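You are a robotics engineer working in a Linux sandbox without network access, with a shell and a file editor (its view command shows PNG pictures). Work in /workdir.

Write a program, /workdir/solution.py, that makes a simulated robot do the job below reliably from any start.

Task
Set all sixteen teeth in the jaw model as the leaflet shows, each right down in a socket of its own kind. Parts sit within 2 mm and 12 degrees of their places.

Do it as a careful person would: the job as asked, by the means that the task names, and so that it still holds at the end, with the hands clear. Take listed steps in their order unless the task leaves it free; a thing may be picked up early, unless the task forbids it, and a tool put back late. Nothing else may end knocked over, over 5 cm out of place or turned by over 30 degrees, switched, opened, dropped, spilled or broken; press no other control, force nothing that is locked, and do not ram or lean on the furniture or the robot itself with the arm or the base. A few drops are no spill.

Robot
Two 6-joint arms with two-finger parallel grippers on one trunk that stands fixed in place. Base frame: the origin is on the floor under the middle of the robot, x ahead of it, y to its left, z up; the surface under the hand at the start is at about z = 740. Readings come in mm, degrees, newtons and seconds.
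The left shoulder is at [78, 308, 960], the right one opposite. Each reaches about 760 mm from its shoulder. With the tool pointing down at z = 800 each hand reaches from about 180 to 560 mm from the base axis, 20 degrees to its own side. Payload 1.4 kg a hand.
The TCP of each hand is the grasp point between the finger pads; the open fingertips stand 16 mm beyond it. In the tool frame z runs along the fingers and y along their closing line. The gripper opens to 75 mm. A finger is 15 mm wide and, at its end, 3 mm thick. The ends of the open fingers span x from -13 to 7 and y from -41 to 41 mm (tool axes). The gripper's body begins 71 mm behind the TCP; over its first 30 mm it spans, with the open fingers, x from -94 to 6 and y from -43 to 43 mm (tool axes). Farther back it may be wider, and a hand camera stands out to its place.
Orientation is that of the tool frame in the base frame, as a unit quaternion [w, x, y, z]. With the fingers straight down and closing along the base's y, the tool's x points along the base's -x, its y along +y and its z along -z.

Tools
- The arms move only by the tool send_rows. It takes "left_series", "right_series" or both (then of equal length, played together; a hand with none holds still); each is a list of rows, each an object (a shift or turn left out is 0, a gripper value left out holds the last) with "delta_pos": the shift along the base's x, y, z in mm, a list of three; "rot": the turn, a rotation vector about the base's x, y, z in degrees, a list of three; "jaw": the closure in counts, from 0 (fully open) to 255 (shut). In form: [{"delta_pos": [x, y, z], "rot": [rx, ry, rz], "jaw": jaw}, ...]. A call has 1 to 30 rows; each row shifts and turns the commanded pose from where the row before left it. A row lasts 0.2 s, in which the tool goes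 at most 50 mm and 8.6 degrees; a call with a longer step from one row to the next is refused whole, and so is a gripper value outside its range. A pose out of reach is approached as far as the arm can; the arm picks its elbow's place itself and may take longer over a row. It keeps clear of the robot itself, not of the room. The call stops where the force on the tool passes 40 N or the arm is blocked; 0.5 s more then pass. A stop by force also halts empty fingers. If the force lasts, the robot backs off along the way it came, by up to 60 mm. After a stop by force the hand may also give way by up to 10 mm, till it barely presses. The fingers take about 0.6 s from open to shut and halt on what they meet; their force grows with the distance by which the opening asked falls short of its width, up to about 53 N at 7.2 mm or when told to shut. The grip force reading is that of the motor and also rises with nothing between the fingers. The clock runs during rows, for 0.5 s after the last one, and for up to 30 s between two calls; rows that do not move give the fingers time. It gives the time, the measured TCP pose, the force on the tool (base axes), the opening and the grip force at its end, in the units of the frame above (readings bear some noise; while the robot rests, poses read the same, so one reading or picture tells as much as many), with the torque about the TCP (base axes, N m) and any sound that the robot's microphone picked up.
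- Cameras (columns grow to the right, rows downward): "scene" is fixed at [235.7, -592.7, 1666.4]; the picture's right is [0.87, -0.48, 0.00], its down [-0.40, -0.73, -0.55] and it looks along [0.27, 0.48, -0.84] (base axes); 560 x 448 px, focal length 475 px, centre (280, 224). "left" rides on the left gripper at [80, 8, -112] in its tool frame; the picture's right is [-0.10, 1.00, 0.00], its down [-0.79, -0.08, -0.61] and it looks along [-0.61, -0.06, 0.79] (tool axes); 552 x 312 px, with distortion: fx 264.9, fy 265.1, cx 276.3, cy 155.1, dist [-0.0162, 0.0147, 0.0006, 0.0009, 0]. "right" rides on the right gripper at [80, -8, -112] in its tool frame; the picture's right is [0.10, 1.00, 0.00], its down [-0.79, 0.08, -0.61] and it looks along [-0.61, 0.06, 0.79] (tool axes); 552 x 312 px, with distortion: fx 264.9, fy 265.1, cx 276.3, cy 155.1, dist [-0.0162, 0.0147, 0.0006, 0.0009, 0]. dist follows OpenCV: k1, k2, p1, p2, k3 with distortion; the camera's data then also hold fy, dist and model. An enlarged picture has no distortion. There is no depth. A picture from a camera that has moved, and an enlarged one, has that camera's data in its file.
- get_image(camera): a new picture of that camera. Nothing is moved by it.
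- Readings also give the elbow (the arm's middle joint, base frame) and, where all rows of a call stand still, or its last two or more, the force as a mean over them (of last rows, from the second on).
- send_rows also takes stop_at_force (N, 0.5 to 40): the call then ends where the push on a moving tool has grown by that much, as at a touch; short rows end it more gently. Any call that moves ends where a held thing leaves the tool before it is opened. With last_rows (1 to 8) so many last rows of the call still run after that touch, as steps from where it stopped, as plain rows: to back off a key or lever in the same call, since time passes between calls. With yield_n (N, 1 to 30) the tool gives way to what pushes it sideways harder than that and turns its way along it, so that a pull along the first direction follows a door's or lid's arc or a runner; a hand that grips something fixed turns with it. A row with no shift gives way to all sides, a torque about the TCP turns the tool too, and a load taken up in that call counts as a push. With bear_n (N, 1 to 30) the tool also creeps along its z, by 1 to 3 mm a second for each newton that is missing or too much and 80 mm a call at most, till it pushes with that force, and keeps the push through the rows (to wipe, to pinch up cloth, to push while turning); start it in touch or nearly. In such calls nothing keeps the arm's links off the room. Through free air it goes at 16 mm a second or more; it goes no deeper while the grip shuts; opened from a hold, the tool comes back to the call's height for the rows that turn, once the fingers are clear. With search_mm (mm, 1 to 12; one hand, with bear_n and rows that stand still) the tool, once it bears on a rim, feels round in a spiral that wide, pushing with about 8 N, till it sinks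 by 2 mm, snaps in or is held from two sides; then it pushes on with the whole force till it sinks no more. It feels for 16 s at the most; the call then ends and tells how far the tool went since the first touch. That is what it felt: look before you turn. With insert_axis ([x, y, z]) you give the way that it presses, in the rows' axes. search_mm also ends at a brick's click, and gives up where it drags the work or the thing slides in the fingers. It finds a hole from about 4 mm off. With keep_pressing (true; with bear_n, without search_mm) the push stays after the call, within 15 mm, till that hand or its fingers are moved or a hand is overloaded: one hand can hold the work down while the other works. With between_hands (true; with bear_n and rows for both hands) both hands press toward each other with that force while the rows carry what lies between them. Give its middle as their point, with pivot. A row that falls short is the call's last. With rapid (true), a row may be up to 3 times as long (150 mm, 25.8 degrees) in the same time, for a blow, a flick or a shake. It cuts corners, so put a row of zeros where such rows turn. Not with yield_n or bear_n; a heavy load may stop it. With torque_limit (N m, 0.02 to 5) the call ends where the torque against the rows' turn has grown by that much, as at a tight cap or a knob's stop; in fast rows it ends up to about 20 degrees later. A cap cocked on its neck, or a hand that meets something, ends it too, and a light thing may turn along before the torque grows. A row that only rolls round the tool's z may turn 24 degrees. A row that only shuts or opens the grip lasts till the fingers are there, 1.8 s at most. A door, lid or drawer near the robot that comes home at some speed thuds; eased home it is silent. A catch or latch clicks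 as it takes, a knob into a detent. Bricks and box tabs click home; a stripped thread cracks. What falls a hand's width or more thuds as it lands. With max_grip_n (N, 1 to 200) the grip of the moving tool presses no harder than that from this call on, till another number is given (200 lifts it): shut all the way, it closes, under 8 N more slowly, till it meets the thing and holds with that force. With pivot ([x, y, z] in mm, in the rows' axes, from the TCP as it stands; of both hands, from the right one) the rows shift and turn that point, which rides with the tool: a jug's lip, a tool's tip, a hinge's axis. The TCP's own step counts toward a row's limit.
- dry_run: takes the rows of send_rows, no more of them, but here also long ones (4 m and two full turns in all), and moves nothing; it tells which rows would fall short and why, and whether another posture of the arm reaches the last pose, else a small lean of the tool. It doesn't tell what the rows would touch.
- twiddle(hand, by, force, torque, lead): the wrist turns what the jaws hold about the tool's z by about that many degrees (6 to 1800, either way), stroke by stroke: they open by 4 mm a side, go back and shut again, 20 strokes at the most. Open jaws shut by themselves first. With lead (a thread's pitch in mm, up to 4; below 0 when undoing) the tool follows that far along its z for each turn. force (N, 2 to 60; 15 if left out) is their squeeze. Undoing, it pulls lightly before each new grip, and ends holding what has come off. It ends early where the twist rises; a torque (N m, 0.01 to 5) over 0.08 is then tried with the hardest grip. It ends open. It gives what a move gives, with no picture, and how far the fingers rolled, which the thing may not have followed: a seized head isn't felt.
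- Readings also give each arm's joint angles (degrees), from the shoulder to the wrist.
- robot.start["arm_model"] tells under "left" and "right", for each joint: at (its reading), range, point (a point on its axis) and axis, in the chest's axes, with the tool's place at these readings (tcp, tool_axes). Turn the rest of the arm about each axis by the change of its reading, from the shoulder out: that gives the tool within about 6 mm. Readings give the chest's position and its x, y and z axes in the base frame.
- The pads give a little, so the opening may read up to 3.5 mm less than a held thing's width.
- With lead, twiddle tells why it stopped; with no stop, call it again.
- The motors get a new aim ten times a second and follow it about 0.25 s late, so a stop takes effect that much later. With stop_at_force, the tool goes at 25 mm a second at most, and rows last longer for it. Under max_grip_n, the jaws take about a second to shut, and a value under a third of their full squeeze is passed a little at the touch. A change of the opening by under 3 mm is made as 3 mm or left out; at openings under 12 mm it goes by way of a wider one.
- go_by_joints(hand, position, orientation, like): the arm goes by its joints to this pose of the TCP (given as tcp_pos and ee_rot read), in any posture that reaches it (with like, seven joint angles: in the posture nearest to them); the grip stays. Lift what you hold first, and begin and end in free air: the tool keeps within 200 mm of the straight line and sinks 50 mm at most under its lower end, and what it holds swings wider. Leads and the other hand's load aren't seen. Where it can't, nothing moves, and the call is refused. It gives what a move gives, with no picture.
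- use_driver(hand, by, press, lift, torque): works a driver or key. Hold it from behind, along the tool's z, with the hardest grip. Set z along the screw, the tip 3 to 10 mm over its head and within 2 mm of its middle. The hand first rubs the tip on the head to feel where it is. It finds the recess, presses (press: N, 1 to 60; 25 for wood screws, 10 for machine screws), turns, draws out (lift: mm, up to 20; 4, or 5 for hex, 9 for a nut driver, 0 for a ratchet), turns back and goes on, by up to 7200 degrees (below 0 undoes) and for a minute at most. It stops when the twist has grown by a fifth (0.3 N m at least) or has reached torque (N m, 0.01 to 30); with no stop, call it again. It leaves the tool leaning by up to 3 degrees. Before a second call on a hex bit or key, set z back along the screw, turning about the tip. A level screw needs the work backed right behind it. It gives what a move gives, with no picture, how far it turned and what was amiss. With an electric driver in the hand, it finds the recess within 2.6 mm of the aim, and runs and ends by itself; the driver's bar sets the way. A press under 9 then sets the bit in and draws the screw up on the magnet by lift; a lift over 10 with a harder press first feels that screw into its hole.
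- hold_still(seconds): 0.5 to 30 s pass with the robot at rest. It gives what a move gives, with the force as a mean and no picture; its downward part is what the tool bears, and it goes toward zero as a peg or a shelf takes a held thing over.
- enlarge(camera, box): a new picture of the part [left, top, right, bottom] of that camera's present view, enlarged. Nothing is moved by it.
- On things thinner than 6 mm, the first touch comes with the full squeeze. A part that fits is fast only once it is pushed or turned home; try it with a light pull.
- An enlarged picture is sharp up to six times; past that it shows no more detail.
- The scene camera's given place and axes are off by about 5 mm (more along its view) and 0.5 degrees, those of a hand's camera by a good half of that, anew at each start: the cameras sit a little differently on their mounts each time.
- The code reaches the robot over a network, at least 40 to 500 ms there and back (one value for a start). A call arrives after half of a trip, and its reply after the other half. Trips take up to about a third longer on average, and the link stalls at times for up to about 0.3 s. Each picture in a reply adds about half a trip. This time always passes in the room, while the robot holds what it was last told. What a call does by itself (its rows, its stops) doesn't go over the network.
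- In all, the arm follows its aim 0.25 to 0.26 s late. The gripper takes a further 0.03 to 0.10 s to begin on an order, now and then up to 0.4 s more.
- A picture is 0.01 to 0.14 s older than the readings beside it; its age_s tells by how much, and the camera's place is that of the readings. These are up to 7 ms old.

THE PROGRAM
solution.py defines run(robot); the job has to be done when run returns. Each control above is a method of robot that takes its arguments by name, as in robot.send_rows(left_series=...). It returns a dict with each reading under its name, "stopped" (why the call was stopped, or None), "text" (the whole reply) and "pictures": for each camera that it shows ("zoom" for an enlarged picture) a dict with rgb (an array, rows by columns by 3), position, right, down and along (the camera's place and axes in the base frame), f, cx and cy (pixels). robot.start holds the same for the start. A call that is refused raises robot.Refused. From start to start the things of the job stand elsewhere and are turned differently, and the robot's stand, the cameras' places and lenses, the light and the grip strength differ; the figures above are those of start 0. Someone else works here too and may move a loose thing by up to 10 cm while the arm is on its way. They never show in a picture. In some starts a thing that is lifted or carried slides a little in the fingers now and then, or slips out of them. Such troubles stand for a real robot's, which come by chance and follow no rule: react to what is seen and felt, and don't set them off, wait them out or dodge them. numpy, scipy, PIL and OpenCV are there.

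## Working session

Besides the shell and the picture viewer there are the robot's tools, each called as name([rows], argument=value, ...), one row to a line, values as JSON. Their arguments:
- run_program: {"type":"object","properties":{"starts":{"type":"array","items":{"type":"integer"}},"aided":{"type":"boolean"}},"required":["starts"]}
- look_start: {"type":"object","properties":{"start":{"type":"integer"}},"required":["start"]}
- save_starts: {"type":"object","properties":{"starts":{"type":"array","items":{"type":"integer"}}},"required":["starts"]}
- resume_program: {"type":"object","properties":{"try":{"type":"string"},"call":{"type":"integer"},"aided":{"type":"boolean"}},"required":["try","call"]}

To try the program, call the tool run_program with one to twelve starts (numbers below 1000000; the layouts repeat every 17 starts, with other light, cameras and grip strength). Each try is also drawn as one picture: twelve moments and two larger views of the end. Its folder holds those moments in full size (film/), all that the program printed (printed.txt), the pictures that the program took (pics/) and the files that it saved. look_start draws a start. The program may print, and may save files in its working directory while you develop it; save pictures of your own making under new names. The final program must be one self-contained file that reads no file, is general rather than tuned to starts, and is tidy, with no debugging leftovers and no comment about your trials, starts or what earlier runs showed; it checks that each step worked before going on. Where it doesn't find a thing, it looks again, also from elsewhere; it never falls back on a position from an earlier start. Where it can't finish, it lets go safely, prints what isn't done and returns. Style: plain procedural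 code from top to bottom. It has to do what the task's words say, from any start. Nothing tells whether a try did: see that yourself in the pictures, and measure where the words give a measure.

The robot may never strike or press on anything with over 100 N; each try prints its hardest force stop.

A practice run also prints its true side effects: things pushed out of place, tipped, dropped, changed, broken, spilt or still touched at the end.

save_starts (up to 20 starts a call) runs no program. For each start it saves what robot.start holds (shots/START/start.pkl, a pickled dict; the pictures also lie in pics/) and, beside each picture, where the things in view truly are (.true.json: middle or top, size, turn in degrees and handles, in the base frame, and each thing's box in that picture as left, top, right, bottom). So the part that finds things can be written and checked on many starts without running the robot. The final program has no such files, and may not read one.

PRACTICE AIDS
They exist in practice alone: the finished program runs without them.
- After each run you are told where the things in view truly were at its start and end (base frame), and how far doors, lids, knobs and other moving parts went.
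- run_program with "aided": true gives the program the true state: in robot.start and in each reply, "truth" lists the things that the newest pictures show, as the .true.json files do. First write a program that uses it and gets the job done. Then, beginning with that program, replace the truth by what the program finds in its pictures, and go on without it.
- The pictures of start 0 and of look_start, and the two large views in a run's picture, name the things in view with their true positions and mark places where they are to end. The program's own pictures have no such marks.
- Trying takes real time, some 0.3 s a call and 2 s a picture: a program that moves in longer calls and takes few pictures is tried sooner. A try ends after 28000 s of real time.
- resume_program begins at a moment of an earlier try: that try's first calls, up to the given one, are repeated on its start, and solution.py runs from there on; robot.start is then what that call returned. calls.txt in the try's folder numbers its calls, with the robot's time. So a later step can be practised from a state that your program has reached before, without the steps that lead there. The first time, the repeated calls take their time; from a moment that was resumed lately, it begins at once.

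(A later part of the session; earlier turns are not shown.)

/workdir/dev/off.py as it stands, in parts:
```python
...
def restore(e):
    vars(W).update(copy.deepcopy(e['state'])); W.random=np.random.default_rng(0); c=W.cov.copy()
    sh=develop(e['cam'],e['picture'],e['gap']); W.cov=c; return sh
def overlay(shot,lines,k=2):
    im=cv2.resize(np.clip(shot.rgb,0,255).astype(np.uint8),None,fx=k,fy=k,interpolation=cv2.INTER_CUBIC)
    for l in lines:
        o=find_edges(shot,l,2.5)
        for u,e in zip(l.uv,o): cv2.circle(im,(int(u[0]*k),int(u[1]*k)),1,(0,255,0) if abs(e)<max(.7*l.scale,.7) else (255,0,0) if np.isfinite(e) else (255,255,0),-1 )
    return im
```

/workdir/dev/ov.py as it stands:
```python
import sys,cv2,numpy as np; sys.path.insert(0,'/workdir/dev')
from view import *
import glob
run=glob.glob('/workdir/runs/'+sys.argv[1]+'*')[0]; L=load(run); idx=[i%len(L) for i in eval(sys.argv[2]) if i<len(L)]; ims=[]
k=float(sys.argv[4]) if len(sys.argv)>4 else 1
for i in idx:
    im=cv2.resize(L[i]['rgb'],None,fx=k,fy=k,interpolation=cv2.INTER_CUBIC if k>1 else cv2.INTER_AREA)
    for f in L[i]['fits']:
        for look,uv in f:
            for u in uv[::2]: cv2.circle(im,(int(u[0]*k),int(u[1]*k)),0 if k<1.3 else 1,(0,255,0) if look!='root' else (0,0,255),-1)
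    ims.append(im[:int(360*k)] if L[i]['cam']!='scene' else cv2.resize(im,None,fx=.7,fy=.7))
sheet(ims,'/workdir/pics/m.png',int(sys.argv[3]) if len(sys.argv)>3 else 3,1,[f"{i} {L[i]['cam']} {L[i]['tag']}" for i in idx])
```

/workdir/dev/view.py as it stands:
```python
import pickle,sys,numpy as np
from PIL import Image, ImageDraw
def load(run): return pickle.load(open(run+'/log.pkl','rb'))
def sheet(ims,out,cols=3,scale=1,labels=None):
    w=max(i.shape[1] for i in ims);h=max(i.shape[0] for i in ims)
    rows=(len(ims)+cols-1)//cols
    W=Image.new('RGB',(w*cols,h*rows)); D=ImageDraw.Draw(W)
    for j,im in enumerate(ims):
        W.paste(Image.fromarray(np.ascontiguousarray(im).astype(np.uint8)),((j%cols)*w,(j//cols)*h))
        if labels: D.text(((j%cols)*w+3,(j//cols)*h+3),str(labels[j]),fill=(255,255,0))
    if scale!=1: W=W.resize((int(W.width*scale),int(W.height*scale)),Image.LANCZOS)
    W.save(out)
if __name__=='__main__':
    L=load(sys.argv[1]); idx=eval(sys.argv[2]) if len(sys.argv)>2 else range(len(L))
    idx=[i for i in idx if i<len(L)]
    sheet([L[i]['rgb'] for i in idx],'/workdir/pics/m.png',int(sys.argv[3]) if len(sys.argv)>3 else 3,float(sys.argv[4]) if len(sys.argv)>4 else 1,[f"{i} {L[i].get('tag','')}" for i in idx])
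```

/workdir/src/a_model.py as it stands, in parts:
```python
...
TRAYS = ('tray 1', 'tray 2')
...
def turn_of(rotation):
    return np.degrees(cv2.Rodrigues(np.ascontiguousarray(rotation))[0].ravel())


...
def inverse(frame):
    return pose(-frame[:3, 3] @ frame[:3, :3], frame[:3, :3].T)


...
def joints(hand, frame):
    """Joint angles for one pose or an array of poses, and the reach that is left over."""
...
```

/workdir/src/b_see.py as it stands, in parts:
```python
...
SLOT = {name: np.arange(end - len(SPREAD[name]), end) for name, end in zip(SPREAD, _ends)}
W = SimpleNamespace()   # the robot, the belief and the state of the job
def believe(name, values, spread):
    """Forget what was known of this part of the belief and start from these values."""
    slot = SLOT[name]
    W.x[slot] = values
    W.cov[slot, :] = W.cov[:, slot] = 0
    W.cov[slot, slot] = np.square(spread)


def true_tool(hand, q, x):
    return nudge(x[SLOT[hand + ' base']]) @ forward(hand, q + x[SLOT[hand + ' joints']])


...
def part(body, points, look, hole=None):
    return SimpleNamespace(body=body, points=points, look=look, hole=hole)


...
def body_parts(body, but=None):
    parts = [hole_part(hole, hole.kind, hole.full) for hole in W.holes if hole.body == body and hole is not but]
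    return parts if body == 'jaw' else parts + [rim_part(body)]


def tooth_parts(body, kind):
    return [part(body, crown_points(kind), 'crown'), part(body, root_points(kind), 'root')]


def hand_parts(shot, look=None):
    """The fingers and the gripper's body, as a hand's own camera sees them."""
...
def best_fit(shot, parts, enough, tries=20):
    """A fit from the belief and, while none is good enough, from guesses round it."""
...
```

View /workdir/pics/m1.png

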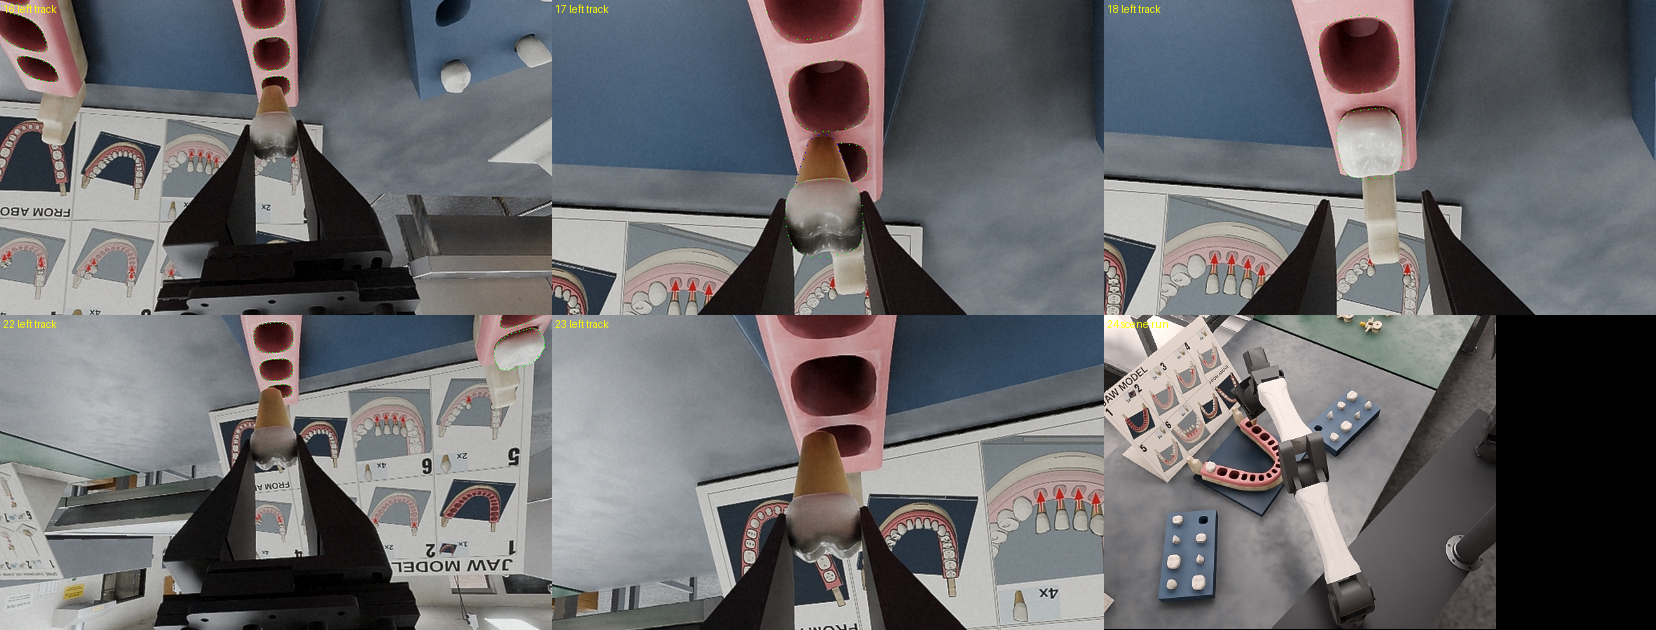

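View /workdir/pics/m.png

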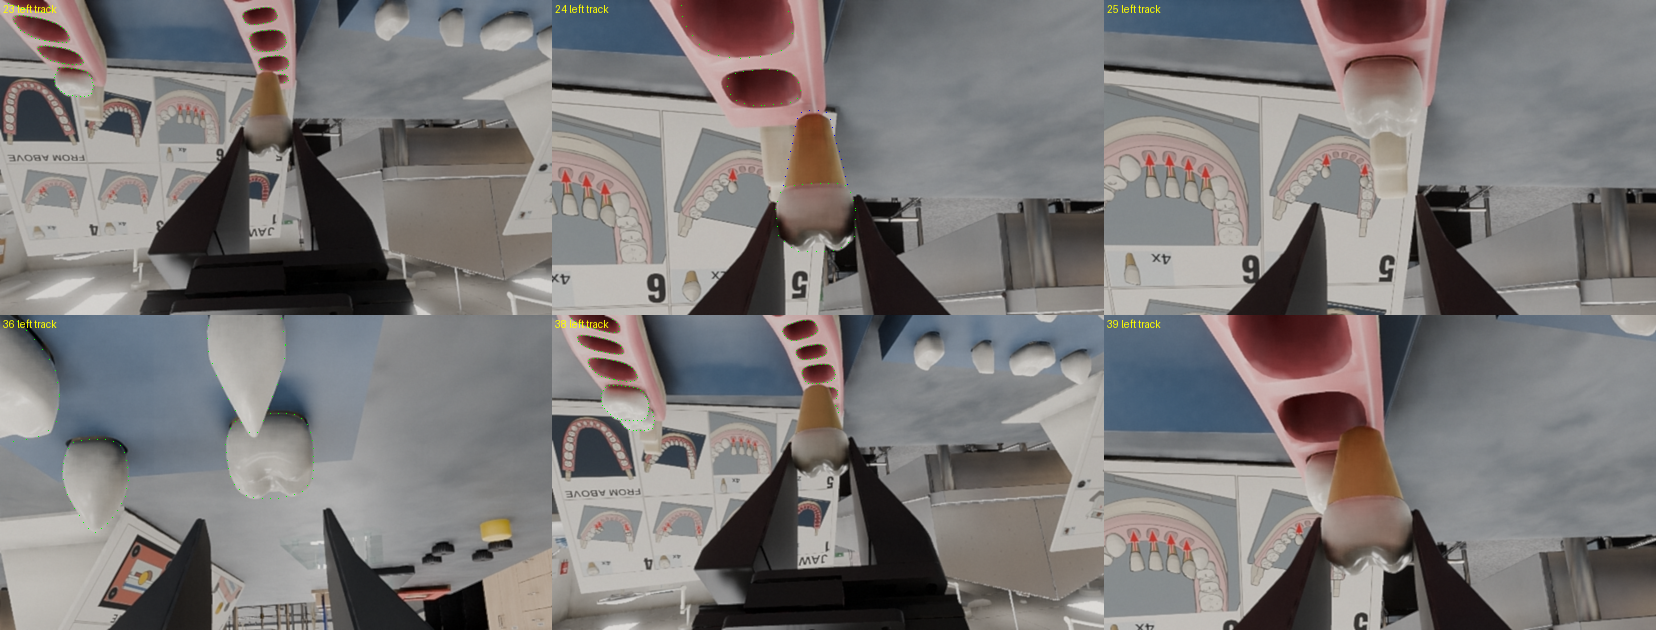

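```bash
cd /workdir && sed -n '/PICK call 63/,/PICK call 93/p' runs/012_start12/trace.txt | cut -c1-200; sed -n '/PICK call 122/,$p' runs/012_start12/trace.txt | cut -c1-200 | grep -v SEATS; python3 - <<'EOF'
exec(open('/workdir/dev/off.py').read())
L=load('runs/012_start12')
for i in (20,21,22,23,24,25,27,35,36,37,38,39):
    e=L[i]; sh=restore(e); print(i,e['cam'],'q',sh.q,'jx',W.x[SLOT[e['cam']+' joints']],'age',e['picture'].get('age_s'), 'sd',np.sqrt(np.diag(W.cov))[SLOT[e['cam']+' joints']])
EOF
```

```text
PICK call 63 t 128.5 left tray 2#27:wis -> jaw#7:wis [ 0 45  0] cost 1.7 seat [509.03 177.32 776.14] -> [659.48  90.36 801.86]
   pic 20 track share 0.86/643 att 0 tray 2 moved [-0.17  0.49  2.86]
      steer [ -4.9  -76.75 -28.99] -> [-1.3  -0.25 -1.74] rot [-0.05  0.45  0.23] F [2.2, 0.6, -0.6] gap 37.0 t 149.2
   pic 21 track share 0.83/175 att 0 tray 2 moved [-0.18  0.27 -1.5 ]
      steer [-1.   -0.1  -5.22] -> [ 0.44 -0.28 -0.64] rot [-0.03  0.28  0.16] F [-3.4, -0.2, 1.4] gap 37.0 t 150.4
      steer [  0.44  -0.28 -23.64] -> [-0.49 -0.31 -0.23] rot [-0.02 -0.05  0.24] F [-1.0, -0.7, 0.4] gap 37.0 t 151.4
      steer [ 0.  0. 44.] -> [ 2.62 -0.15  7.35] rot [-0.07 -0.83  0.05] F [0.6, -0.5, -1.6] gap 25.8 t 154.8
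   pic 22 see_held share 0.59/102 att  held moved [0.62 0.33 0.96] x [ 0.54  0.25  0.87  1.26 -0.39  0.04]
  PLACE cost [0.77] at [0. 0. 4.] rot [0. 0. 0.] gap 25.8
   pic 23 track share 0.88/322 att 0 jaw moved [ 0.31 -1.45  2.33]
      steer [118.74  22.98 -39.52] -> [-0.22 -2.12  1.26] rot [-0.19 -0.15 -0.16] F [-1.1, 0.0, -0.6] gap 25.8 t 166.7
   pic 24 track share 0.57/77 att 19 jaw moved [ -3.07 -15.46   2.01]
   pic 24 see_held share 0.50/102 att  held moved [0.14 0.29 0.58] x [0.17 0.22 0.5  1.42 0.01 0.07]
      steer [ -2.86 -17.15  -2.65] -> [ 0.34 -3.08  5.1 ] rot [-0.28 -0.25 -0.23] F [6.4, -3.2, -1.7] gap 25.8 t 168.7
      steer [ 0.34 -3.08  5.1 ] -> [ 0.04  1.21 -2.46] rot [-0.11  0.14  0.22] F [-2.4, 1.2, -0.6] gap 25.8 t 169.6
      steer [ 0.04  1.21 -2.46] -> [-0.33  1.   -1.53] rot [-0.11  0.16  0.25] F [0.2, -0.7, 0.3] gap 25.8 t 170.4
      steer [-0.33  1.   -1.53] -> [1.35 1.3  1.68] rot [-0.05 -0.3   0.24] F [-6.9, 3.4, 0.0] gap 25.8 t 171.4
      steer [  1.35   1.3  -28.32] -> [ 2.52 -2.64 -2.76] rot [-0.38 -0.62  0.05] F [-1.0, 1.0, 1.4] gap 25.8 t 173.3
      steer [ 2.52 -2.64 -2.76] -> [ 2.75 -3.53  0.85] rot [-0.64 -0.65 -0.21] F [1.4, -1.0, 0.6] gap 25.8 t 174.2
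      steer [ 0.  0. 42.] -> [-1.91  2.88  2.54] rot [ 0.3   0.65 -0.11] F [-1.9, 0.4, -1.3] gap 32.8 t 177.1
TROUBLE lost sight of the jaw
      steer [ 0.  0. 40.] -> [ 4.67  1.48 -0.48] rot [0.31 0.3  0.35] F [-2.5, 1.0, -0.3] gap 36.8 t 180.7
PICK call 93 t 180.7 right tray 1#17:mol -> jaw#14:mol [ 0 36  0] cost 0.8 seat [ 448.46 -247.85  775.97] -> [626.44 -95.9  801.82]
PICK call 122 t 230.8 left tray 2#24:mol -> jaw#6:mol [ 0 42  0] cost 1.0 seat [523.42 351.51 776.18] -> [627.84  82.13 801.86]
   pic 35 track share 0.74/651 att 0 tray 2 moved [-11.86  -1.98  -0.93]
      steer [  5.78  67.41 -30.87] -> [-2.6   2.1  -2.76] rot [0.21 0.68 0.38] F [-0.3, 0.2, -0.1] gap 40.8 t 247.9
   pic 36 track share 0.58/198 att 19 tray 2 moved [-0.67  0.15  0.74]
      steer [-2.46  2.7  -4.04] -> [-0.81 -0.19  0.39] rot [ 0.24 -0.04  0.  ] F [-6.1, 1.2, 1.1] gap 40.8 t 249.9
      steer [ -0.81  -0.19 -22.61] -> [-0.16 -0.72 -1.02] rot [ 0.06 -0.01 -0.08] F [2.1, -1.2, -0.3] gap 40.8 t 251.0
      steer [-0.16 -0.72 -2.02] -> [-0.13 -0.36 -0.81] rot [ 0.06 -0.07  0.03] F [-0.5, 0.4, 0.3] gap 40.8 t 251.9
      steer [ 0.  0. 44.] -> [ 2.96 -0.2   7.41] rot [-0.13 -0.82 -0.05] F [0.8, 0.1, -0.3] gap 29.8 t 255.4
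   pic 37 see_held share 0.70/111 att  held moved [-0.17  0.3   0.2 ] x [-0.13  0.28  0.26  0.8   1.27 -0.18]
  PLACE cost [0.66] at [0. 0. 4.] rot [  0.  -0. 180.] gap 29.8
   pic 38 track share 0.81/369 att 0 jaw moved [ 1.12  3.22 -0.66]
      steer [103.51  22.2  -41.6 ] -> [ 0.4  -2.18  4.83] rot [-0.24 -0.26 -0.01] F [7.3, -4.7, -1.0] gap 29.8 t 263.4
TROUBLE lost sight of the jaw
END 263.4 {'scene': [0.0, 0.0, 0.0, 0.0, 0.0, 0.0], 'tooth': [-0.1, 0.3, 0.2, 0.8, 1.3, -0.2], 'jaw': [498.9, -6.3, 801.9, -0.7], 'tray 1': [472.7, -284.3, 775.9, -104.8], 'tray 2': [550.5, 263.2, 776
20 left q [  -6.07   55.28   57.37   80.46   44.99 -102.72] jx [ 0.37 -0.11 -0.15 -3.05  1.22 -1.2 ] age 0.077 sd [0.75 0.71 0.66 0.54 0.49 0.61]
21 left q [  3.    52.44  69.26  62.56  43.66 -90.1 ] jx [ 0.59  0.19 -0.25 -3.4   1.55 -1.14] age 0.086 sd [0.7  0.52 0.63 0.44 0.28 0.46]
22 left q [  3.09  52.33  67.57  65.6   43.64 -89.61] jx [ 0.69  0.04 -0.14 -3.46  1.52 -0.95] age 0.069 sd [0.69 0.52 0.6  0.44 0.27 0.43]
23 left q [ 31.5   38.14  79.51  30.06 116.55  36.68] jx [ 0.69  0.04 -0.14 -3.46  1.51 -0.98] age 0.084 sd [0.72 0.56 0.63 0.48 0.34 0.47]
24 left q [ 23.01  68.77  33.24  42.44 111.83  29.21] jx [ 0.61  0.12 -0.03 -3.39  1.55 -1.05] age 0.069 sd [0.7  0.57 0.61 0.47 0.32 0.4 ]
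25 left q [ 24.53  68.35  33.2   41.49 111.97  29.68] jx [-0.79  0.57 -0.42 -3.37  1.6  -1.5 ] age 0.075 sd [0.67 0.48 0.6  0.47 0.33 0.39]
27 left q [ 24.71  67.41  26.27  49.15 111.71  29.79] jx [-0.79  0.57 -0.42 -3.37  1.6  -1.5 ] age 0.064 sd [0.68 0.49 0.61 0.48 0.34 0.4 ]
35 left q [ 12.04  52.67  60.86  75.94 129.94 100.59] jx [-0.77  0.57 -0.41 -3.37  1.6  -1.51] age 0.087 sd [0.7  0.53 0.64 0.52 0.4  0.45]
36 left q [  4.19  51.68  69.3   61.61 130.73  90.9 ] jx [-0.05  0.71 -1.05 -3.38  1.02 -1.69] age 0.077 sd [0.68 0.48 0.6  0.43 0.26 0.38]
37 left q [  3.92  51.34  68.49  64.43 131.15  91.  ] jx [ 0.01  0.78 -1.03 -3.35  0.98 -1.66] age 0.063 sd [0.67 0.47 0.57 0.43 0.27 0.37]
38 left q [ 32.69  39.69  74.63  38.98 117.12  39.07] jx [ 0.02  0.78 -1.03 -3.35  0.99 -1.64] age 0.067 sd [0.7  0.51 0.61 0.47 0.34 0.43]
39 left q [ 25.04  66.35  36.74  47.23 113.29  31.81] jx [ 0.31  0.8  -1.14 -3.34  1.05 -1.68] age 0.079 sd [0.69 0.52 0.6  0.46 0.33 0.39]
```

```bash
cd /workdir && python3 - <<'EOF'
import re,glob,numpy as np
for r in sorted(glob.glob('runs/012_*'),key=lambda s:int(s.split('start')[1])):
    out=[];hand=None
    for l in open(r+'/trace.txt'):
        if l.startswith('PICK'): hand=l.split()[5]
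        m=re.search(r'pic (\d+) track share (\S+)/(\d+) att (\d+) (.*) moved \[(.*?)\]',l)
        if m:
            d=np.array(m[6].split(),float)
            if np.linalg.norm(d[:2])>4 or int(m[4])>0: out.append(f"{m[1]}{hand[0]}:{m[5][0]} {m[2]} a{m[4]} {np.linalg.norm(d[:2]):.0f}")
    print(r[5:],' | '.join(out))
EOF
```

```text
012_start0 19l:t 0.84 a0 9 | 31l:t 0.68 a2 2 | 32l:t 0.63 a19 1 | 35l:j 0.93 a0 5 | 62l:j 0.83 a0 5 | 71l:t 0.90 a0 4 | 83l:t 0.94 a0 4 | 111l:j 0.65 a13 2
012_start2 33r:t 0.88 a0 5 | 100r:j 0.65 a1 2
012_start3 14r:t 0.66 a14 3
012_start4 38l:t 0.63 a19 1 | 40l:j 0.88 a0 5
012_start5 94l:j 0.65 a19 1
012_start6 18l:j 0.71 a15 1
012_start7 17l:j 0.81 a1 9 | 19l:t 0.83 a1 12 | 22l:j 0.84 a0 4
012_start8 19l:t 0.60 a19 3 | 33l:t 0.65 a19 1 | 42r:j 0.62 a19 5
012_start9 13l:t 0.63 a19 3 | 19l:t 0.61 a19 1 | 46r:t 0.66 a6 5 | 100r:j 0.62 a19 1 | 112r:j 0.63 a19 2 | 113r:j 0.62 a19 3 | 114r:j 0.66 a5 0
012_start10 29r:j 1.00 a0 4 | 37r:t 0.93 a0 6
012_start11 17l:j 0.84 a3 6 | 19l:t 0.75 a12 9 | 22l:j 0.81 a0 6 | 23l:j 0.98 a1 5 | 25l:t 0.90 a0 6 | 34l:j 0.82 a0 5 | 50l:t 0.96 a0 9 | 53l:j 0.86 a0 4 | 73l:j 0.88 a0 4 | 76l:t 0.82 a0 6 | 79l:j 0.85 a0 7 | 99r:j 0.63 a19 1
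012_start12 24l:j 0.57 a19 16 | 35l:t 0.74 a0 12 | 36l:t 0.58 a19 1
```

```bash
cd /workdir && cat > dev/t14.py <<'EOF'
exec(open('/workdir/dev/off.py').read())
def analyse(run,ref,idx,hand):
    L=load('runs/'+run); R=L[ref]['state']; ims=[]
    for i in idx:
        e=L[i]
        if e['cam']!=hand: continue
        sh=restore(e); W.x=R['x'].copy(); W.cov=R['cov']*0+np.eye(len(W.x))*1e-6
        believe(hand+' joints',W.x[SLOT[hand+' joints']],[.7,.7,.7,2,2,2])
        p=W.read[hand][:3,3]
        parts=sum([body_parts(b) for b in ('jaw',)+TRAYS],[])+hand_parts(sh)
        if W.held: parts+=[part('held', p.points, None) for p in tooth_parts('held', W.held.kind)]
        r=best_fit(sh,parts,.85,25)
        s=SLOT[hand+' joints']; d=inverse(true_tool(hand,sh.q,W.x))@true_tool(hand,sh.q,r.x)
        print(i,e['tag'][:5],f'{r.share:.2f}/{r.count}','q',sh.q.round(0),'dj',r.x[s]-W.x[s],'sd',np.sqrt(np.diag(r.cov))[s].round(1),'tool',d[:3,3].round(1),turn_of(d[:3,:3]).round(1),flush=True)
        ims.append(overlay(sh,r.lines,1))
    sheet(ims,'/workdir/pics/m.png',3,1,idx)
analyse(sys.argv[1],int(sys.argv[2]),eval(sys.argv[3]),sys.argv[4])
EOF
python3 dev/t14.py 012_start12 23 "[9,10,11,12,20,21,22,23,24,25,27,35,36,38,39]" left
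```

```text
9 look_ 0.66/941 q [ 4. 32. 65. 77. 89.  1.] dj [-0.42 -0.03  0.26 -0.08 -0.66 -0.17] sd [0.1 0.2 0.4 0.2 0.1 0.1] tool [0.8 1.2 0.8] [ 0.6  0.1 -0.2]
10 look_ 0.51/949 q [  5.  16. 104.  38.  89.   2.] dj [-0.44 -0.03  0.15  0.07 -0.59  0.03] sd [0.1 0.2 0.2 0.2 0.1 0.1] tool [1.2 1.3 0.2] [ 0.4  0.2 -0.4]
11 look_ 0.70/892 q [30. 38. 49. 76. 89.  1.] dj [-0.4   0.1  -0.14  0.21 -0.52 -0.14] sd [0.1 0.2 0.5 0.3 0.1 0.1] tool [0.5 1.8 0.1] [ 0.4  0.2 -0.2]
12 look_ 0.62/914 q [30. 27. 91. 31. 89.  1.] dj [ 0.03  0.22 -0.42  0.48  0.17 -0.14] sd [0.  0.1 0.2 0.2 0.1 0.1] tool [0.1 0.3 0.1] [-0.2  0.3  0.2]
20 track 0.76/932 q [  -6.   55.   57.   80.   45. -103.] dj [-0.14 -0.04  0.42 -0.37 -0.19 -0.11] sd [0.  0.2 0.3 0.3 0.  0.1] tool [ 1.3 -0.2  0.5] [-0.1 -0.2  0. ]
21 track 0.71/667 q [  3.  52.  69.  63.  44. -90.] dj [-0.08 -0.22  0.34 -0.33 -0.14  0.13] sd [0.  0.1 0.2 0.2 0.  0.1] tool [-0.2  0.  -0.5] [-0.2 -0.1 -0. ]
22 pick 0.73/549 q [  3.  52.  68.  66.  44. -90.] dj [-0.17 -0.04  0.17 -0.1  -0.12  0.04] sd [0.  0.1 0.2 0.2 0.  0.1] tool [ 0.9 -0.2 -0.6] [-0.1 -0.1 -0.2]
23 track 0.81/604 q [ 32.  38.  80.  30. 117.  37.] dj [-0.02  0.14 -0.01  0.21  0.15  0.05] sd [0.1 0.1 0.4 0.3 0.2 0.1] tool [1.2 1.1 0.8] [-0.3  0.2  0.1]
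24 track 0.95/76 q [ 23.  69.  33.  42. 112.  29.] dj [-1.34  0.93  0.26 -1.6   1.31 -0.28] sd [0.3 0.3 0.6 0.7 1.  0.7] tool [-3.3 14.8 13.3] [-1.9 -1.  -0.8]
25 track 0.57/90 q [ 25.  68.  33.  41. 112.  30.] dj [-0.9   0.98  0.28 -1.84  1.03 -0.96] sd [0.4 0.3 0.6 0.7 1.2 0.7] tool [-1.4 10.1 12.1] [-1.3 -1.   0.1]
27 run 0.19/153 q [ 25.  67.  26.  49. 112.  30.] dj [ 0.07  1.61  1.18  5.09 -1.29 -0.82] sd [0.3 0.3 0.6 0.6 0.8 0.6] tool [39.8 13.   8.3] [-2.3  7.   3.9]
35 track 0.77/649 q [ 12.  53.  61.  76. 130. 101.] dj [-0.05  0.04  0.18  0.13 -0.41  0.19] sd [0.1 0.2 0.4 0.4 0.1 0.2] tool [1.4 1.5 0.8] [-0.4  0.4 -0. ]
36 track 0.62/196 q [  4.  52.  69.  62. 131.  91.] dj [ 0.09 -0.04  0.22  0.35  0.1   0.39] sd [0.2 0.3 0.5 0.6 0.4 0.5] tool [0.6 2.  0. ] [-0.3 -0.1  0. ]
38 track 0.77/694 q [ 33.  40.  75.  39. 117.  39.] dj [ 0.12  0.1  -0.12  0.27  0.09  0.12] sd [0.1 0.2 0.3 0.3 0.1 0.1] tool [ 1.1 -0.3 -0.2] [-0.1  0.1  0.1]
39 track 0.83/134 q [ 25.  66.  37.  47. 113.  32.] dj [-1.32  0.8   0.13 -1.09  0.34 -0.26] sd [0.2 0.3 0.6 0.6 0.8 0.3] tool [-2.9 11.4 11.9] [-1.1 -0.3 -0.8]
```

```bash
cd /workdir && cat > dev/t15.py <<'EOF'
exec(open('/workdir/dev/off.py').read())
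run,ref,hand=sys.argv[1],int(sys.argv[2]),sys.argv[3]
L=load('runs/'+run); R=L[ref]['state']; M=pickle.load(open(f'runs/{run}/mov.pkl','rb'))
hist=[(t,joints(hand,d[hand][0])[0],joints(hand,d[hand][1])[0],d[hand][2]) for t,d,a in M]
for i,e in enumerate(L[:int(sys.argv[4])]):
    if e['cam']!=hand or e['tag'] in('measure_camera','pick'): continue
    sh=restore(e); W.x=R['x'].copy(); W.cov=np.eye(len(W.x))*1e-6
    believe(hand+' joints',W.x[SLOT[hand+' joints']],[.8,.25,.25,.3,.2,.3])
    parts=sum([[p for p in body_parts(b) if i>12 or b=='jaw' or p.look=='any'] for b in ('jaw',)+TRAYS],[])+hand_parts(sh)
    if W.held: parts+=[part('held', p.points, None) for p in tooth_parts('held', W.held.kind)]
    r=best_fit(sh,parts,.7,8); s=SLOT[hand+' joints']
    q=joints(hand,W.read[hand])[0]; k=min(range(len(hist)),key=lambda k:abs(hist[k][2]-q).sum())
    print(i,e['tag'][:5],'H' if W.held else ' ',f'{r.share:.2f}/{r.count}','q',sh.q.round(0),'dj0 %.2f'%(r.x[s]-W.x[s])[0],'dj4 %.2f'%(r.x[s]-W.x[s])[4],'last dq0',np.diff([h[2][0] for h in hist[max(k-4,0):k+1]]).round(1),'lag %.2f'%(hist[k][1][0]-q[0]),flush=True)
EOF
(python3 dev/t15.py 012_start11 60 left 85 > /tmp/a.txt & python3 dev/t15.py 012_start7 16 left 30 > /tmp/b.txt; wait); cat /tmp/a.txt; echo; cat /tmp/b.txt
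```

```text
2 look_   0.93/632 q [20. 31. 62. 72. 90.  1.] dj0 -0.03 dj4 -0.19 last dq0 [ 0.  81.1] lag -0.10
4 look_   0.68/582 q [-16.  15.  85.  74.  92.   1.] dj0 0.24 dj4 -0.07 last dq0 [  0.   81.1 -35.9] lag -0.22
5 look_   0.79/492 q [-17. -11. 128.  38.  93.   3.] dj0 0.08 dj4 -0.24 last dq0 [  0.   81.1 -35.9  -1.2] lag -0.02
6 look_   0.94/616 q [21. 34. 47. 82. 93.  3.] dj0 -0.03 dj4 -0.17 last dq0 [ 81.1 -35.9  -1.2  37.8] lag 0.07
7 look_   0.97/606 q [ 21.   6. 117.  17.  93.   3.] dj0 -0.12 dj4 -0.43 last dq0 [-35.9  -1.2  37.8   0.6] lag 0.06
13 track   0.81/838 q [-12.  15. 117.  28.  74. -49.] dj0 -0.11 dj4 -0.36 last dq0 [ 0.   0.  -0.  49.4] lag 0.12
14 track   0.87/167 q [ -8.  22. 115.  22.  74. -45.] dj0 -0.04 dj4 0.02 last dq0 [ 0.  -0.  49.4  4. ] lag 0.16
16 track H 0.97/246 q [ 11.  45.  59.  51. 104.  35.] dj0 0.28 dj4 -0.10 last dq0 [-0.   0.1  0.1 18.1] lag 0.02
17 track H 0.84/100 q [  8.  59.  44.  52. 104.  33.] dj0 0.23 dj4 0.01 last dq0 [ 0.1  0.1 18.1 -2.5] lag -0.11
18 track   0.26/98 q [  9.  62.  35.  58. 104.  32.] dj0 -0.13 dj4 0.01 last dq0 [-0.   0.   0.1 -0.1] lag 0.06
19 track   0.67/477 q [ 38.  29. 103.   2.  74. -19.] dj0 0.21 dj4 -0.07 last dq0 [ 0.1 -0.1 -0.  29.6] lag 0.11
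20 track   0.78/562 q [ 41.  43.  89.   3.  76. -16.] dj0 -0.14 dj4 -0.12 last dq0 [-0.1 -0.  29.6  3.3] lag 0.26
22 track H 0.81/239 q [ 32.  34.  83.  20. 110.  27.] dj0 -0.06 dj4 -0.04 last dq0 [-0.   0.  -0.2 -9.4] lag 0.07
23 track H 0.24/71 q [ 27.  64.  40.  33. 108.  23.] dj0 -0.04 dj4 0.01 last dq0 [ 0.  -0.2 -9.4 -5.3] lag -0.16
24 track   0.35/99 q [ 27.  65.  37.  34. 108.  23.] dj0 0.19 dj4 -0.00 last dq0 [-0.  -0.2  0.1 -0.1] lag -0.01
25 track   0.92/560 q [-29.  21. 106.  41.  76. -68.] dj0 0.42 dj4 -0.20 last dq0 [  0.1  -0.1  -0.1 -55.1] lag -0.14
26 track   0.93/457 q [-27.  24. 109.  34.  76. -66.] dj0 0.26 dj4 -0.25 last dq0 [ -0.1  -0.1 -55.1   1.8] lag -0.01
28 track H 0.74/427 q [ 12.  43.  60.  57. 102.  37.] dj0 0.19 dj4 0.06 last dq0 [-0.1  0.2 38.6  0.2] lag -0.14
29 track H 0.95/105 q [ 10.  56.  46.  57. 101.  35.] dj0 0.06 dj4 -0.00 last dq0 [ 0.2 38.6  0.2 -2.8] lag -0.06
30 track   0.35/151 q [ 10.  58.  40.  61. 102.  35.] dj0 -0.14 dj4 -0.00 last dq0 [ 0.2  0.1 -0.1 -0. ] lag 0.11
31 track   0.78/516 q [ 50.  40.  82.  17.  83. -10.] dj0 -0.14 dj4 -0.04 last dq0 [-0.1 -0.   0.1 40.5] lag 0.05
32 track   0.81/580 q [52. 54. 65. 20. 83. -9.] dj0 -0.16 dj4 -0.01 last dq0 [-0.   0.1 40.5  1.5] lag 0.21
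34 track H 0.80/233 q [ 32.  39.  72.  32. 108.  27.] dj0 -0.04 dj4 -0.04 last dq0 [  0.    0.1   0.1 -20.5] lag 0.07
35 track H 1.00/95 q [ 28.  62.  40.  40. 107.  24.] dj0 0.15 dj4 0.01 last dq0 [  0.1   0.1 -20.5  -3.7] lag -0.10
36 track   0.31/127 q [ 28.  60.  41.  39. 107.  23.] dj0 -0.04 dj4 0.00 last dq0 [-0.3  0.1  0.  -0. ] lag 0.02
37 track   0.87/517 q [-30.   7. 125.  39.  85. -70.] dj0 0.22 dj4 -0.25 last dq0 [ -0.   -0.1 -57.6   0. ] lag -0.35
38 track   0.95/483 q [-28.  12. 127.  33.  84. -68.] dj0 0.22 dj4 -0.25 last dq0 [ -0.1 -57.6   0.    2.1] lag 0.11
40 track H 0.66/594 q [12. 51. 45. 72. 98. 41.] dj0 0.16 dj4 -0.04 last dq0 [-0.1 -0.1 36.7  3. ] lag 0.11
41 track H 0.72/165 q [11. 61. 38. 70. 99. 39.] dj0 0.21 dj4 0.05 last dq0 [-0.1 36.7  3.  -1.5] lag -0.13
42 track   0.24/220 q [10. 62. 33. 72. 99. 39.] dj0 -0.30 dj4 0.02 last dq0 [-0.1 -0.1 -0.  -0. ] lag -0.09
50 track   0.82/708 q [-12.  32.  90.  43.  81. -51.] dj0 -0.16 dj4 -0.39 last dq0 [ 0.   0.   0.  48.5] lag 0.11
51 track   0.95/153 q [-10.  36.  91.  38.  81. -50.] dj0 0.07 dj4 -0.05 last dq0 [ 0.   0.  48.5  2. ] lag 0.18
53 track H 0.50/682 q [ 16.  36.  72.  56. 102.  48.] dj0 0.31 dj4 0.42 last dq0 [ 0.1  0.1  0.  26.1] lag 0.05
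54 track H 0.88/189 q [ 13.  43.  68.  52. 102.  46.] dj0 0.06 dj4 -0.01 last dq0 [ 0.1  0.  26.1 -2.7] lag 0.11
55 track   0.76/275 q [ 13.  45.  66.  55. 101.  46.] dj0 0.02 dj4 0.03 last dq0 [-0.3  0.  -0.  -0.1] lag 0.09
62 track   0.92/514 q [ 51.  52.  56.  50.  88. -11.] dj0 -0.02 dj4 0.20 last dq0 [ 0.1 -0.  82.2 29.6] lag -0.13
63 track   0.94/534 q [ 51.  58.  52.  47.  87. -11.] dj0 -0.20 dj4 0.19 last dq0 [-0.  82.2 29.6  0.2] lag 0.22
65 track H 0.81/692 q [29. 43. 60. 55. 95. 15.] dj0 -0.12 dj4 0.03 last dq0 [  0.1   0.   -0.2 -22.4] lag -0.17
66 track H 0.93/149 q [28. 54. 51. 54. 95. 15.] dj0 0.09 dj4 -0.05 last dq0 [  0.   -0.2 -22.4  -1.1] lag 0.01
67 track H 0.92/145 q [28. 53. 53. 52. 95. 15.] dj0 0.03 dj4 0.01 last dq0 [-0.2  0.1  0.1 -0.1] lag -0.03
68 track H 0.93/146 q [28. 53. 53. 52. 96. 15.] dj0 0.02 dj4 0.01 last dq0 [-0.1  0.   0.2  0.1] lag 0.07
69 track   0.82/223 q [28. 53. 50. 55. 96. 15.] dj0 0.02 dj4 -0.03 last dq0 [ 0.   0.1 -0.   0. ] lag -0.01
70 track   0.95/498 q [-12.  16. 114.  38.  83. -52.] dj0 -0.12 dj4 -0.20 last dq0 [ -0.    0.   -0.  -40.4] lag -0.25
71 track   0.98/489 q [-10.  20. 116.  31.  83. -50.] dj0 -0.19 dj4 -0.18 last dq0 [  0.   -0.  -40.4   1.9] lag -0.12
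73 track H 0.51/845 q [ 18.  36.  71.  60. 101.  57.] dj0 0.35 dj4 0.47 last dq0 [-0.   0.1 28.  -0.1] lag 0.18
74 track H 0.70/274 q [ 15.  43.  71.  55. 101.  55.] dj0 0.06 dj4 0.12 last dq0 [ 0.1 28.  -0.1 -2.7] lag -0.24
75 track   0.68/367 q [ 15.  43.  70.  56. 101.  54.] dj0 0.12 dj4 0.18 last dq0 [-0.2  0.1  0.  -0.1] lag -0.07
76 track   0.88/451 q [-36.  19. 109.  44.  78. -76.] dj0 0.47 dj4 -0.31 last dq0 [  0.   -0.1  -0.  -50.4] lag -0.28
77 track   0.95/457 q [-34.  22. 112.  37.  78. -74.] dj0 0.62 dj4 -0.20 last dq0 [ -0.1  -0.  -50.4   1.7] lag -0.31
79 track H 0.80/915 q [28. 39. 67. 54. 91.  3.] dj0 -0.07 dj4 0.00 last dq0 [-0.1  0.2 61.9  0.1] lag -0.19
80 track H 0.83/270 q [28. 49. 59. 52. 91.  3.] dj0 -0.05 dj4 -0.08 last dq0 [ 0.2 61.9  0.1  0.5] lag -0.08
81 track   0.79/330 q [28. 51. 57. 55. 91.  4.] dj0 -0.11 dj4 -0.10 last dq0 [-0.3 -0.   0.  -0.1] lag -0.14

2 look_   0.90/697 q [19. 29. 65. 71. 90.  1.] dj0 0.02 dj4 0.17 last dq0 [ 0.1 79.8] lag 0.18
4 look_   0.91/460 q [-18.  24.  74.  73.  93.  -2.] dj0 0.06 dj4 -0.20 last dq0 [  0.1  79.8 -36.7] lag -0.02
5 look_   0.86/438 q [-18.  -1. 123.  30.  94.  -1.] dj0 -0.08 dj4 -0.19 last dq0 [  0.1  79.8 -36.7  -0.5] lag -0.14
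6 look_   0.93/648 q [21. 32. 52. 82. 93. -1.] dj0 0.00 dj4 0.14 last dq0 [ 79.8 -36.7  -0.5  39.3] lag 0.13
7 look_   0.97/605 q [ 21.   5. 118.  18.  94.  -1.] dj0 0.15 dj4 0.01 last dq0 [-36.7  -0.5  39.3   0.4] lag 0.12
13 track   0.85/922 q [-13.  31.  94.  39.  76. -55.] dj0 -0.10 dj4 -0.18 last dq0 [ 0.2  0.   0.  47.8] lag -0.11
14 track   0.95/174 q [-10.  37.  91.  35.  77. -52.] dj0 0.00 dj4 0.01 last dq0 [ 0.   0.  47.8  3.2] lag 0.30
16 track H 0.84/466 q [ 10.  46.  58.  56. 104.  31.] dj0 0.06 dj4 0.03 last dq0 [-0.1  0.1  0.1 19.8] lag 0.20
17 track H 0.85/106 q [  8.  60.  43.  57. 104.  29.] dj0 0.96 dj4 0.01 last dq0 [ 0.1  0.1 19.8 -2.5] lag -0.08
18 track   0.22/125 q [  7.  60.  38.  60. 103.  28.] dj0 1.59 dj4 -0.03 last dq0 [ 0.1  0.  -0.  -0.2] lag 0.10
19 track   0.84/426 q [ 31.  47.  69.  34.  61. -52.] dj0 0.09 dj4 0.33 last dq0 [-0.  -0.2 -0.  24.7] lag 0.20
20 track   0.86/579 q [ 38.  59.  55.  35.  63. -47.] dj0 0.11 dj4 0.46 last dq0 [-0.2 -0.  24.7  6.4] lag 0.13
22 track H 0.85/214 q [ 31.  40.  72.  30. 110.  23.] dj0 0.04 dj4 0.03 last dq0 [ 0. -0.  0. -7.] lag 0.03
23 track H 0.35/97 q [ 26.  69.  27.  45. 108.  19.] dj0 1.36 dj4 0.00 last dq0 [-0.   0.  -7.  -4.7] lag 0.19
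```

```bash
cd /workdir && cat > dev/t16.py <<'EOF'
exec(open('/workdir/dev/off.py').read())
run,hand,t0,t1=sys.argv[1],sys.argv[2],float(sys.argv[3]),float(sys.argv[4])
M=pickle.load(open(f'runs/{run}/mov.pkl','rb'))
for t,d,a in M:
    if t0<=t<=t1: print(t,np.array(d[hand][2]),joints(hand,d[hand][1])[0],d[hand][1][:3,3],d[hand][3])
EOF
python3 dev/t16.py 012_start12 left 148 182; python3 dev/t16.py 012_start7 left 90 140;  python3 dev/ov.py 012_start11 "[16,17,18,22,23,24,35,36,42]" 3 1.0; grep -v steer runs/012_start11/trace.txt | sed -n 13,45p | cut -c1-150
```

```text
149.2 [  3.2  52.3   0.   69.3  62.5  43.6 -90.1] [  3.2   52.36  69.21  62.54  43.63 -90.24] [507.8 184.8 824.1] [2.2, 0.6, -0.6]
150.4 [  3.2  52.6   0.   69.9  61.8  43.6 -90.1] [  3.19  52.49  70.17  61.54  43.65 -90.01] [506.2 185.  819.1] [-3.4, -0.2, 1.4]
151.4 [  3.1  55.2   0.   70.7  58.7  43.6 -90.1] [  3.14  55.2   70.69  58.74  43.61 -90.17] [507.1 185.3 795.8] [-1.0, -0.7, 0.4]
152.9 [  3.1  55.3   0.   70.8  58.5  43.6 -89.6] [  3.11  55.29  70.85  58.46  43.59 -89.66] [506.7 185.5 794.5] [-2.4, -0.1, 0.5]
154.8 [  3.1  52.3   0.   67.5  65.6  43.6 -89.7] [  3.14  52.27  67.65  65.49  43.61 -89.71] [504.4 185.4 831.8] [0.6, -0.5, -1.6]
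162.0 [ 31.5  32.7   0.   79.5  35.4 116.5  36.6] [ 31.56  32.79  79.37  35.52 116.57  36.6 ] [519.5  77.5 928.1] [-3.3, 2.4, -0.4]
163.1 [ 31.5  38.1   0.   79.5  30.1 116.5  36.6] [ 31.5   38.21  79.46  30.15 116.58  36.58] [532.6  70.1 889.6] [-3.0, 2.5, 1.0]
166.7 [ 22.9  68.8   0.   33.2  42.5 111.8  29.2] [ 22.85  69.03  32.82  42.69 111.83  29.15] [651.7  96.2 848.2] [-1.1, 0.0, -0.6]
168.7 [ 24.3  68.1   0.   36.5  39.2 111.6  29.2] [ 24.27  68.4   35.93  39.55 111.62  29.3 ] [647.7  80.3 841. ] [6.4, -3.2, -1.7]
169.6 [ 24.6  68.4   0.   34.5  40.5 111.5  29.1] [ 24.6   68.49  34.33  40.64 111.55  29.2 ] [647.9  76.1 848. ] [-2.4, 1.2, -0.6]
170.4 [ 24.5  68.4   0.   34.7  40.3 111.5  29.1] [ 24.52  68.59  34.39  40.46 111.5   29.13] [648.4  76.7 846.9] [0.2, -0.7, 0.3]
171.4 [ 24.6  68.8   0.   34.4  40.7 111.4  29.3] [ 24.59  68.65  34.76  40.52 111.35  29.34] [646.5  76.1 843.8] [-6.9, 3.4, 0.0]
173.3 [ 24.2  68.6   0.   40.4  35.3 111.5  29.2] [ 24.15  68.63  40.45  35.19 111.45  29.17] [646.1  82.  818.4] [-1.0, 1.0, 1.4]
174.2 [ 24.2  68.9   0.   40.7  34.9 111.8  29.3] [ 24.19  68.88  40.77  34.79 111.8   29.25] [645.8  82.7 814.7] [1.4, -1.0, 0.6]
175.2 [ 24.3  68.9   0.   40.7  34.2 111.8  29.5] [ 24.3   68.77  40.99  33.95 111.76  29.37] [647.6  80.3 816. ] [-0.5, 0.5, 0.5]
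177.1 [ 24.6  68.3   0.   33.4  41.4 112.   29.6] [ 24.62  68.37  33.11  41.61 111.95  29.64] [649.1  76.2 855.4] [-1.9, 0.4, -1.3]
179.3 [ 24.5  67.8   0.   34.5  40.7 111.8  29.6] [ 24.56  68.11  33.96  41.03 111.95  29.7 ] [649.   76.9 853.9] [3.1, -0.7, 0.3]
180.7 [ 24.8  67.3   0.   26.5  49.  111.7  29.7] [ 24.83  67.01  27.05  48.64 111.75  29.72] [644.2  75.3 894.3] [-2.5, 1.0, -0.3]
91.3 [ -9.4  35.9   0.   90.3  36.8  77.  -52.1] [ -9.39  35.91  90.29  36.8   76.88 -52.15] [508.  370.1 836.5] [-2.8, -0.7, -1.8]
97.2 [ 10.4  45.7   0.   57.5  56.3 104.3  31.4] [ 10.37  45.68  57.63  56.17 104.37  31.39] [565.4 226.9 907.8] [-3.8, 0.8, -1.1]
100.0 [  7.9  59.9   0.   42.4  57.3 103.9  28.9] [  7.91  59.97  42.25  57.44 103.94  28.89] [605.6 243.8 860. ] [-4.3, 0.7, -1.0]
101.7 [  6.5  60.3   0.   39.   58.6 103.3  28.3] [  6.48  60.02  39.67  58.15 103.24  28.26] [613.6 255.1 872.4] [5.8, -2.0, 0.2]
102.8 [  6.5  60.6   0.   39.6  58.5 103.1  28.3] [  6.53  60.71  39.37  58.71 103.07  28.3 ] [611.3 254.3 867. ] [-6.5, 1.3, -1.6]
104.8 [  6.6  60.9   0.   44.8  52.6 103.3  28.5] [  6.64  60.84  45.04  52.39 103.32  28.55] [614.1 253.5 841.5] [-0.2, 0.3, 1.0]
105.8 [  6.6  61.    0.   45.5  52.  103.5  28.4] [  6.66  60.97  45.57  51.89 103.49  28.45] [613.6 253.9 837.9] [-2.5, -0.2, -1.0]
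107.1 [  6.6  60.9   0.   46.2  51.7 103.3  28.4] [  6.64  61.    46.01  51.86 103.32  28.37] [611.7 253.9 835.3] [-3.9, 1.1, -0.5]
109.1 [  6.4  60.5   0.   37.8  60.5 103.3  28.3] [  6.42  60.53  37.76  60.45 103.3   28.26] [610.6 256.1 875.7] [6.1, -0.4, 0.0]
111.0 [  6.4  60.9   0.   36.6  61.4 103.2  28.3] [  6.41  60.6   37.13  61.07 103.15  28.29] [610.2 255.8 877.7] [-1.1, 0.8, -1.1]
116.1 [ 31.1  47.4   0.   68.5  34.2  61.5 -52.3] [ 31.15  47.42  68.46  34.25  61.51 -52.22] [510.2 -29.1 867. ] [2.8, -1.6, 0.8]
119.0 [ 37.6  58.7   0.   55.1  34.7  63.3 -46.9] [ 37.59  58.81  54.8   34.93  63.34 -46.85] [501.4 -97.7 835.7] [-0.9, -0.1, 0.3]
120.5 [ 37.7  59.    0.   56.   33.3  63.1 -46.6] [ 37.66  58.95  56.17  33.18  63.17 -46.5 ] [500.3 -98.6 829.1] [-0.5, -0.1, 0.5]
121.8 [ 37.7  60.2   0.   57.8  30.   63.1 -46.5] [ 37.69  60.22  57.85  29.85  63.15 -46.45] [501.2 -99.8 812.1] [0.1, -0.2, -0.5]
122.8 [ 37.7  60.5   0.   58.5  29.2  63.1 -46.5] [ 37.73  60.48  58.55  29.12  63.17 -46.47] [499.9 -99.3 806.6] [-0.2, 0.3, 0.4]
124.5 [ 37.7  60.9   0.   57.4  30.3  63.1 -46.5] [ 37.72  60.85  57.47  30.21  63.14 -46.39] [500.  -99.4 807.5] [4.8, -2.6, 1.4]
126.5 [ 37.7  58.7   0.   53.4  37.3  63.1 -46.5] [ 37.77  58.73  53.39  37.29  63.14 -46.48] [497.5 -98.  841.2] [-1.6, 0.7, -1.5]
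131.8 [ 30.7  39.8   0.   71.9  30.4 110.4  23. ] [ 30.73  39.88  71.74  30.49 110.42  23.04] [555.9  53.9 917.2] [-5.8, 3.9, -0.8]
135.2 [ 26.   69.9   0.   25.5  45.6 108.3  19.1] [ 25.99  69.97  25.33  45.71 108.39  19.05] [646.8  57.2 877.7] [6.2, -2.3, -0.7]
   pic 13 track share 0.96/671 att 0 tray 1 moved [-0.25  1.28  0.41]
   pic 14 track share 0.94/168 att 0 tray 1 moved [ 0.55 -0.72 -0.16]
   pic 15 see_held share 0.77/94 att  held moved [0.44 0.17 0.31] x [ 0.39  0.15  0.33  0.91 -1.7   0.06]
  PLACE cost [0.5] at [0. 0. 4.] rot [0. 0. 0.] gap 26.0
   pic 16 track share 1.00/217 att 0 jaw moved [ 3.04 -0.69  0.79]
   pic 17 track share 0.84/97 att 3 jaw moved [ 4.81 -3.05  6.32]
   pic 17 see_held share 0.68/94 att  held moved [0.44 0.07 0.62] x [ 0.43  0.06  0.58 -0.35 -2.1  -0.05]
   pic 18 track share 0.72/107 att 0 jaw moved [ 2.35 -1.68  1.8 ]
PICK call 49 t 94.5 left tray 2#28:wis -> jaw#15:wis [ 0 42  0] cost 1.0 seat [467.19 -88.05 775.97] -> [656.03  50.84 801.92]
   pic 19 track share 0.75/470 att 12 tray 2 moved [-8.14 -2.91 -9.82]
   pic 20 track share 0.79/561 att 0 tray 2 moved [ 1.01 -2.37  0.57]
   pic 21 see_held share 0.70/100 att  held moved [ 0.46  0.38 -0.06] x [ 0.32  0.32  0.04  1.16 -1.1   0.03]
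  PLACE cost [0.55] at [0. 0. 4.] rot [0. 0. 0.] gap 26.0
   pic 22 track share 0.81/235 att 0 jaw moved [-2.55  5.03 -2.15]
   pic 23 track share 0.98/88 att 1 jaw moved [ 4.85 -0.82  7.27]
   pic 23 see_held share 0.81/100 att  held moved [ 0.26  0.12 -0.31] x [ 0.14  0.09 -0.2   1.02 -1.39  0.09]
   pic 24 track share 0.73/104 att 0 jaw moved [ 1.08  0.25 -0.08]
PICK call 71 t 126.5 left tray 1#21:mol -> jaw#6:mol [ 0 18  0] cost 0.5 seat [404.07 457.77 776.17] -> [589.73 226.62 802.19]
   pic 25 track share 0.90/558 att 0 tray 1 moved [-3.57 -4.87 -2.57]
   pic 26 track share 0.92/456 att 0 tray 1 moved [ 0.33 -0.07 -0.15]
   pic 27 see_held share 0.65/101 att  held moved [-0.19  0.16  0.06] x [-0.13  0.17  0.06  0.7  -0.96  0.05]
  PLACE cost [0.49] at [0. 0. 4.] rot [0. 0. 0.] gap 29.6
   pic 28 track share 0.91/297 att 0 jaw moved [-2.35 -2.36 -1.45]
   pic 29 track share 0.93/104 att 0 jaw moved [ 3.11 -2.13  3.41]
   pic 29 see_held share 0.51/101 att  held moved [-0.13  0.03 -0.11] x [-0.09  0.02 -0.05 -0.3  -1.19 -0.04]
   pic 30 track share 0.70/156 att 0 jaw moved [ 1.71 -0.43  0.56]
PICK call 93 t 158.0 left tray 2#25:mol -> jaw#14:mol [ 0 36  0] cost 0.8 seat [ 430.8  -168.37  775.59] -> [623.34  51.1  802.14]
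   pic 31 track share 0.77/514 att 0 tray 2 moved [-2.29 -2.39 -4.62]
   pic 32 track share 0.82/580 att 0 tray 2 moved [-0.03 -0.17 -0.06]
   pic 33 see_held share 0.71/108 att  held moved [ 0.   -0.09  0.27] x [ 0.03 -0.09  0.32 -0.41 -1.53 -0.18]
  PLACE cost [0.55] at [0. 0. 4.] rot [0. 0. 0.] gap 29.6
   pic 34 track share 0.82/233 att 0 jaw moved [-2.31  3.87 -2.33]
   pic 35 track share 0.97/95 att 0 jaw moved [ 3.86 -0.97  5.34]
```

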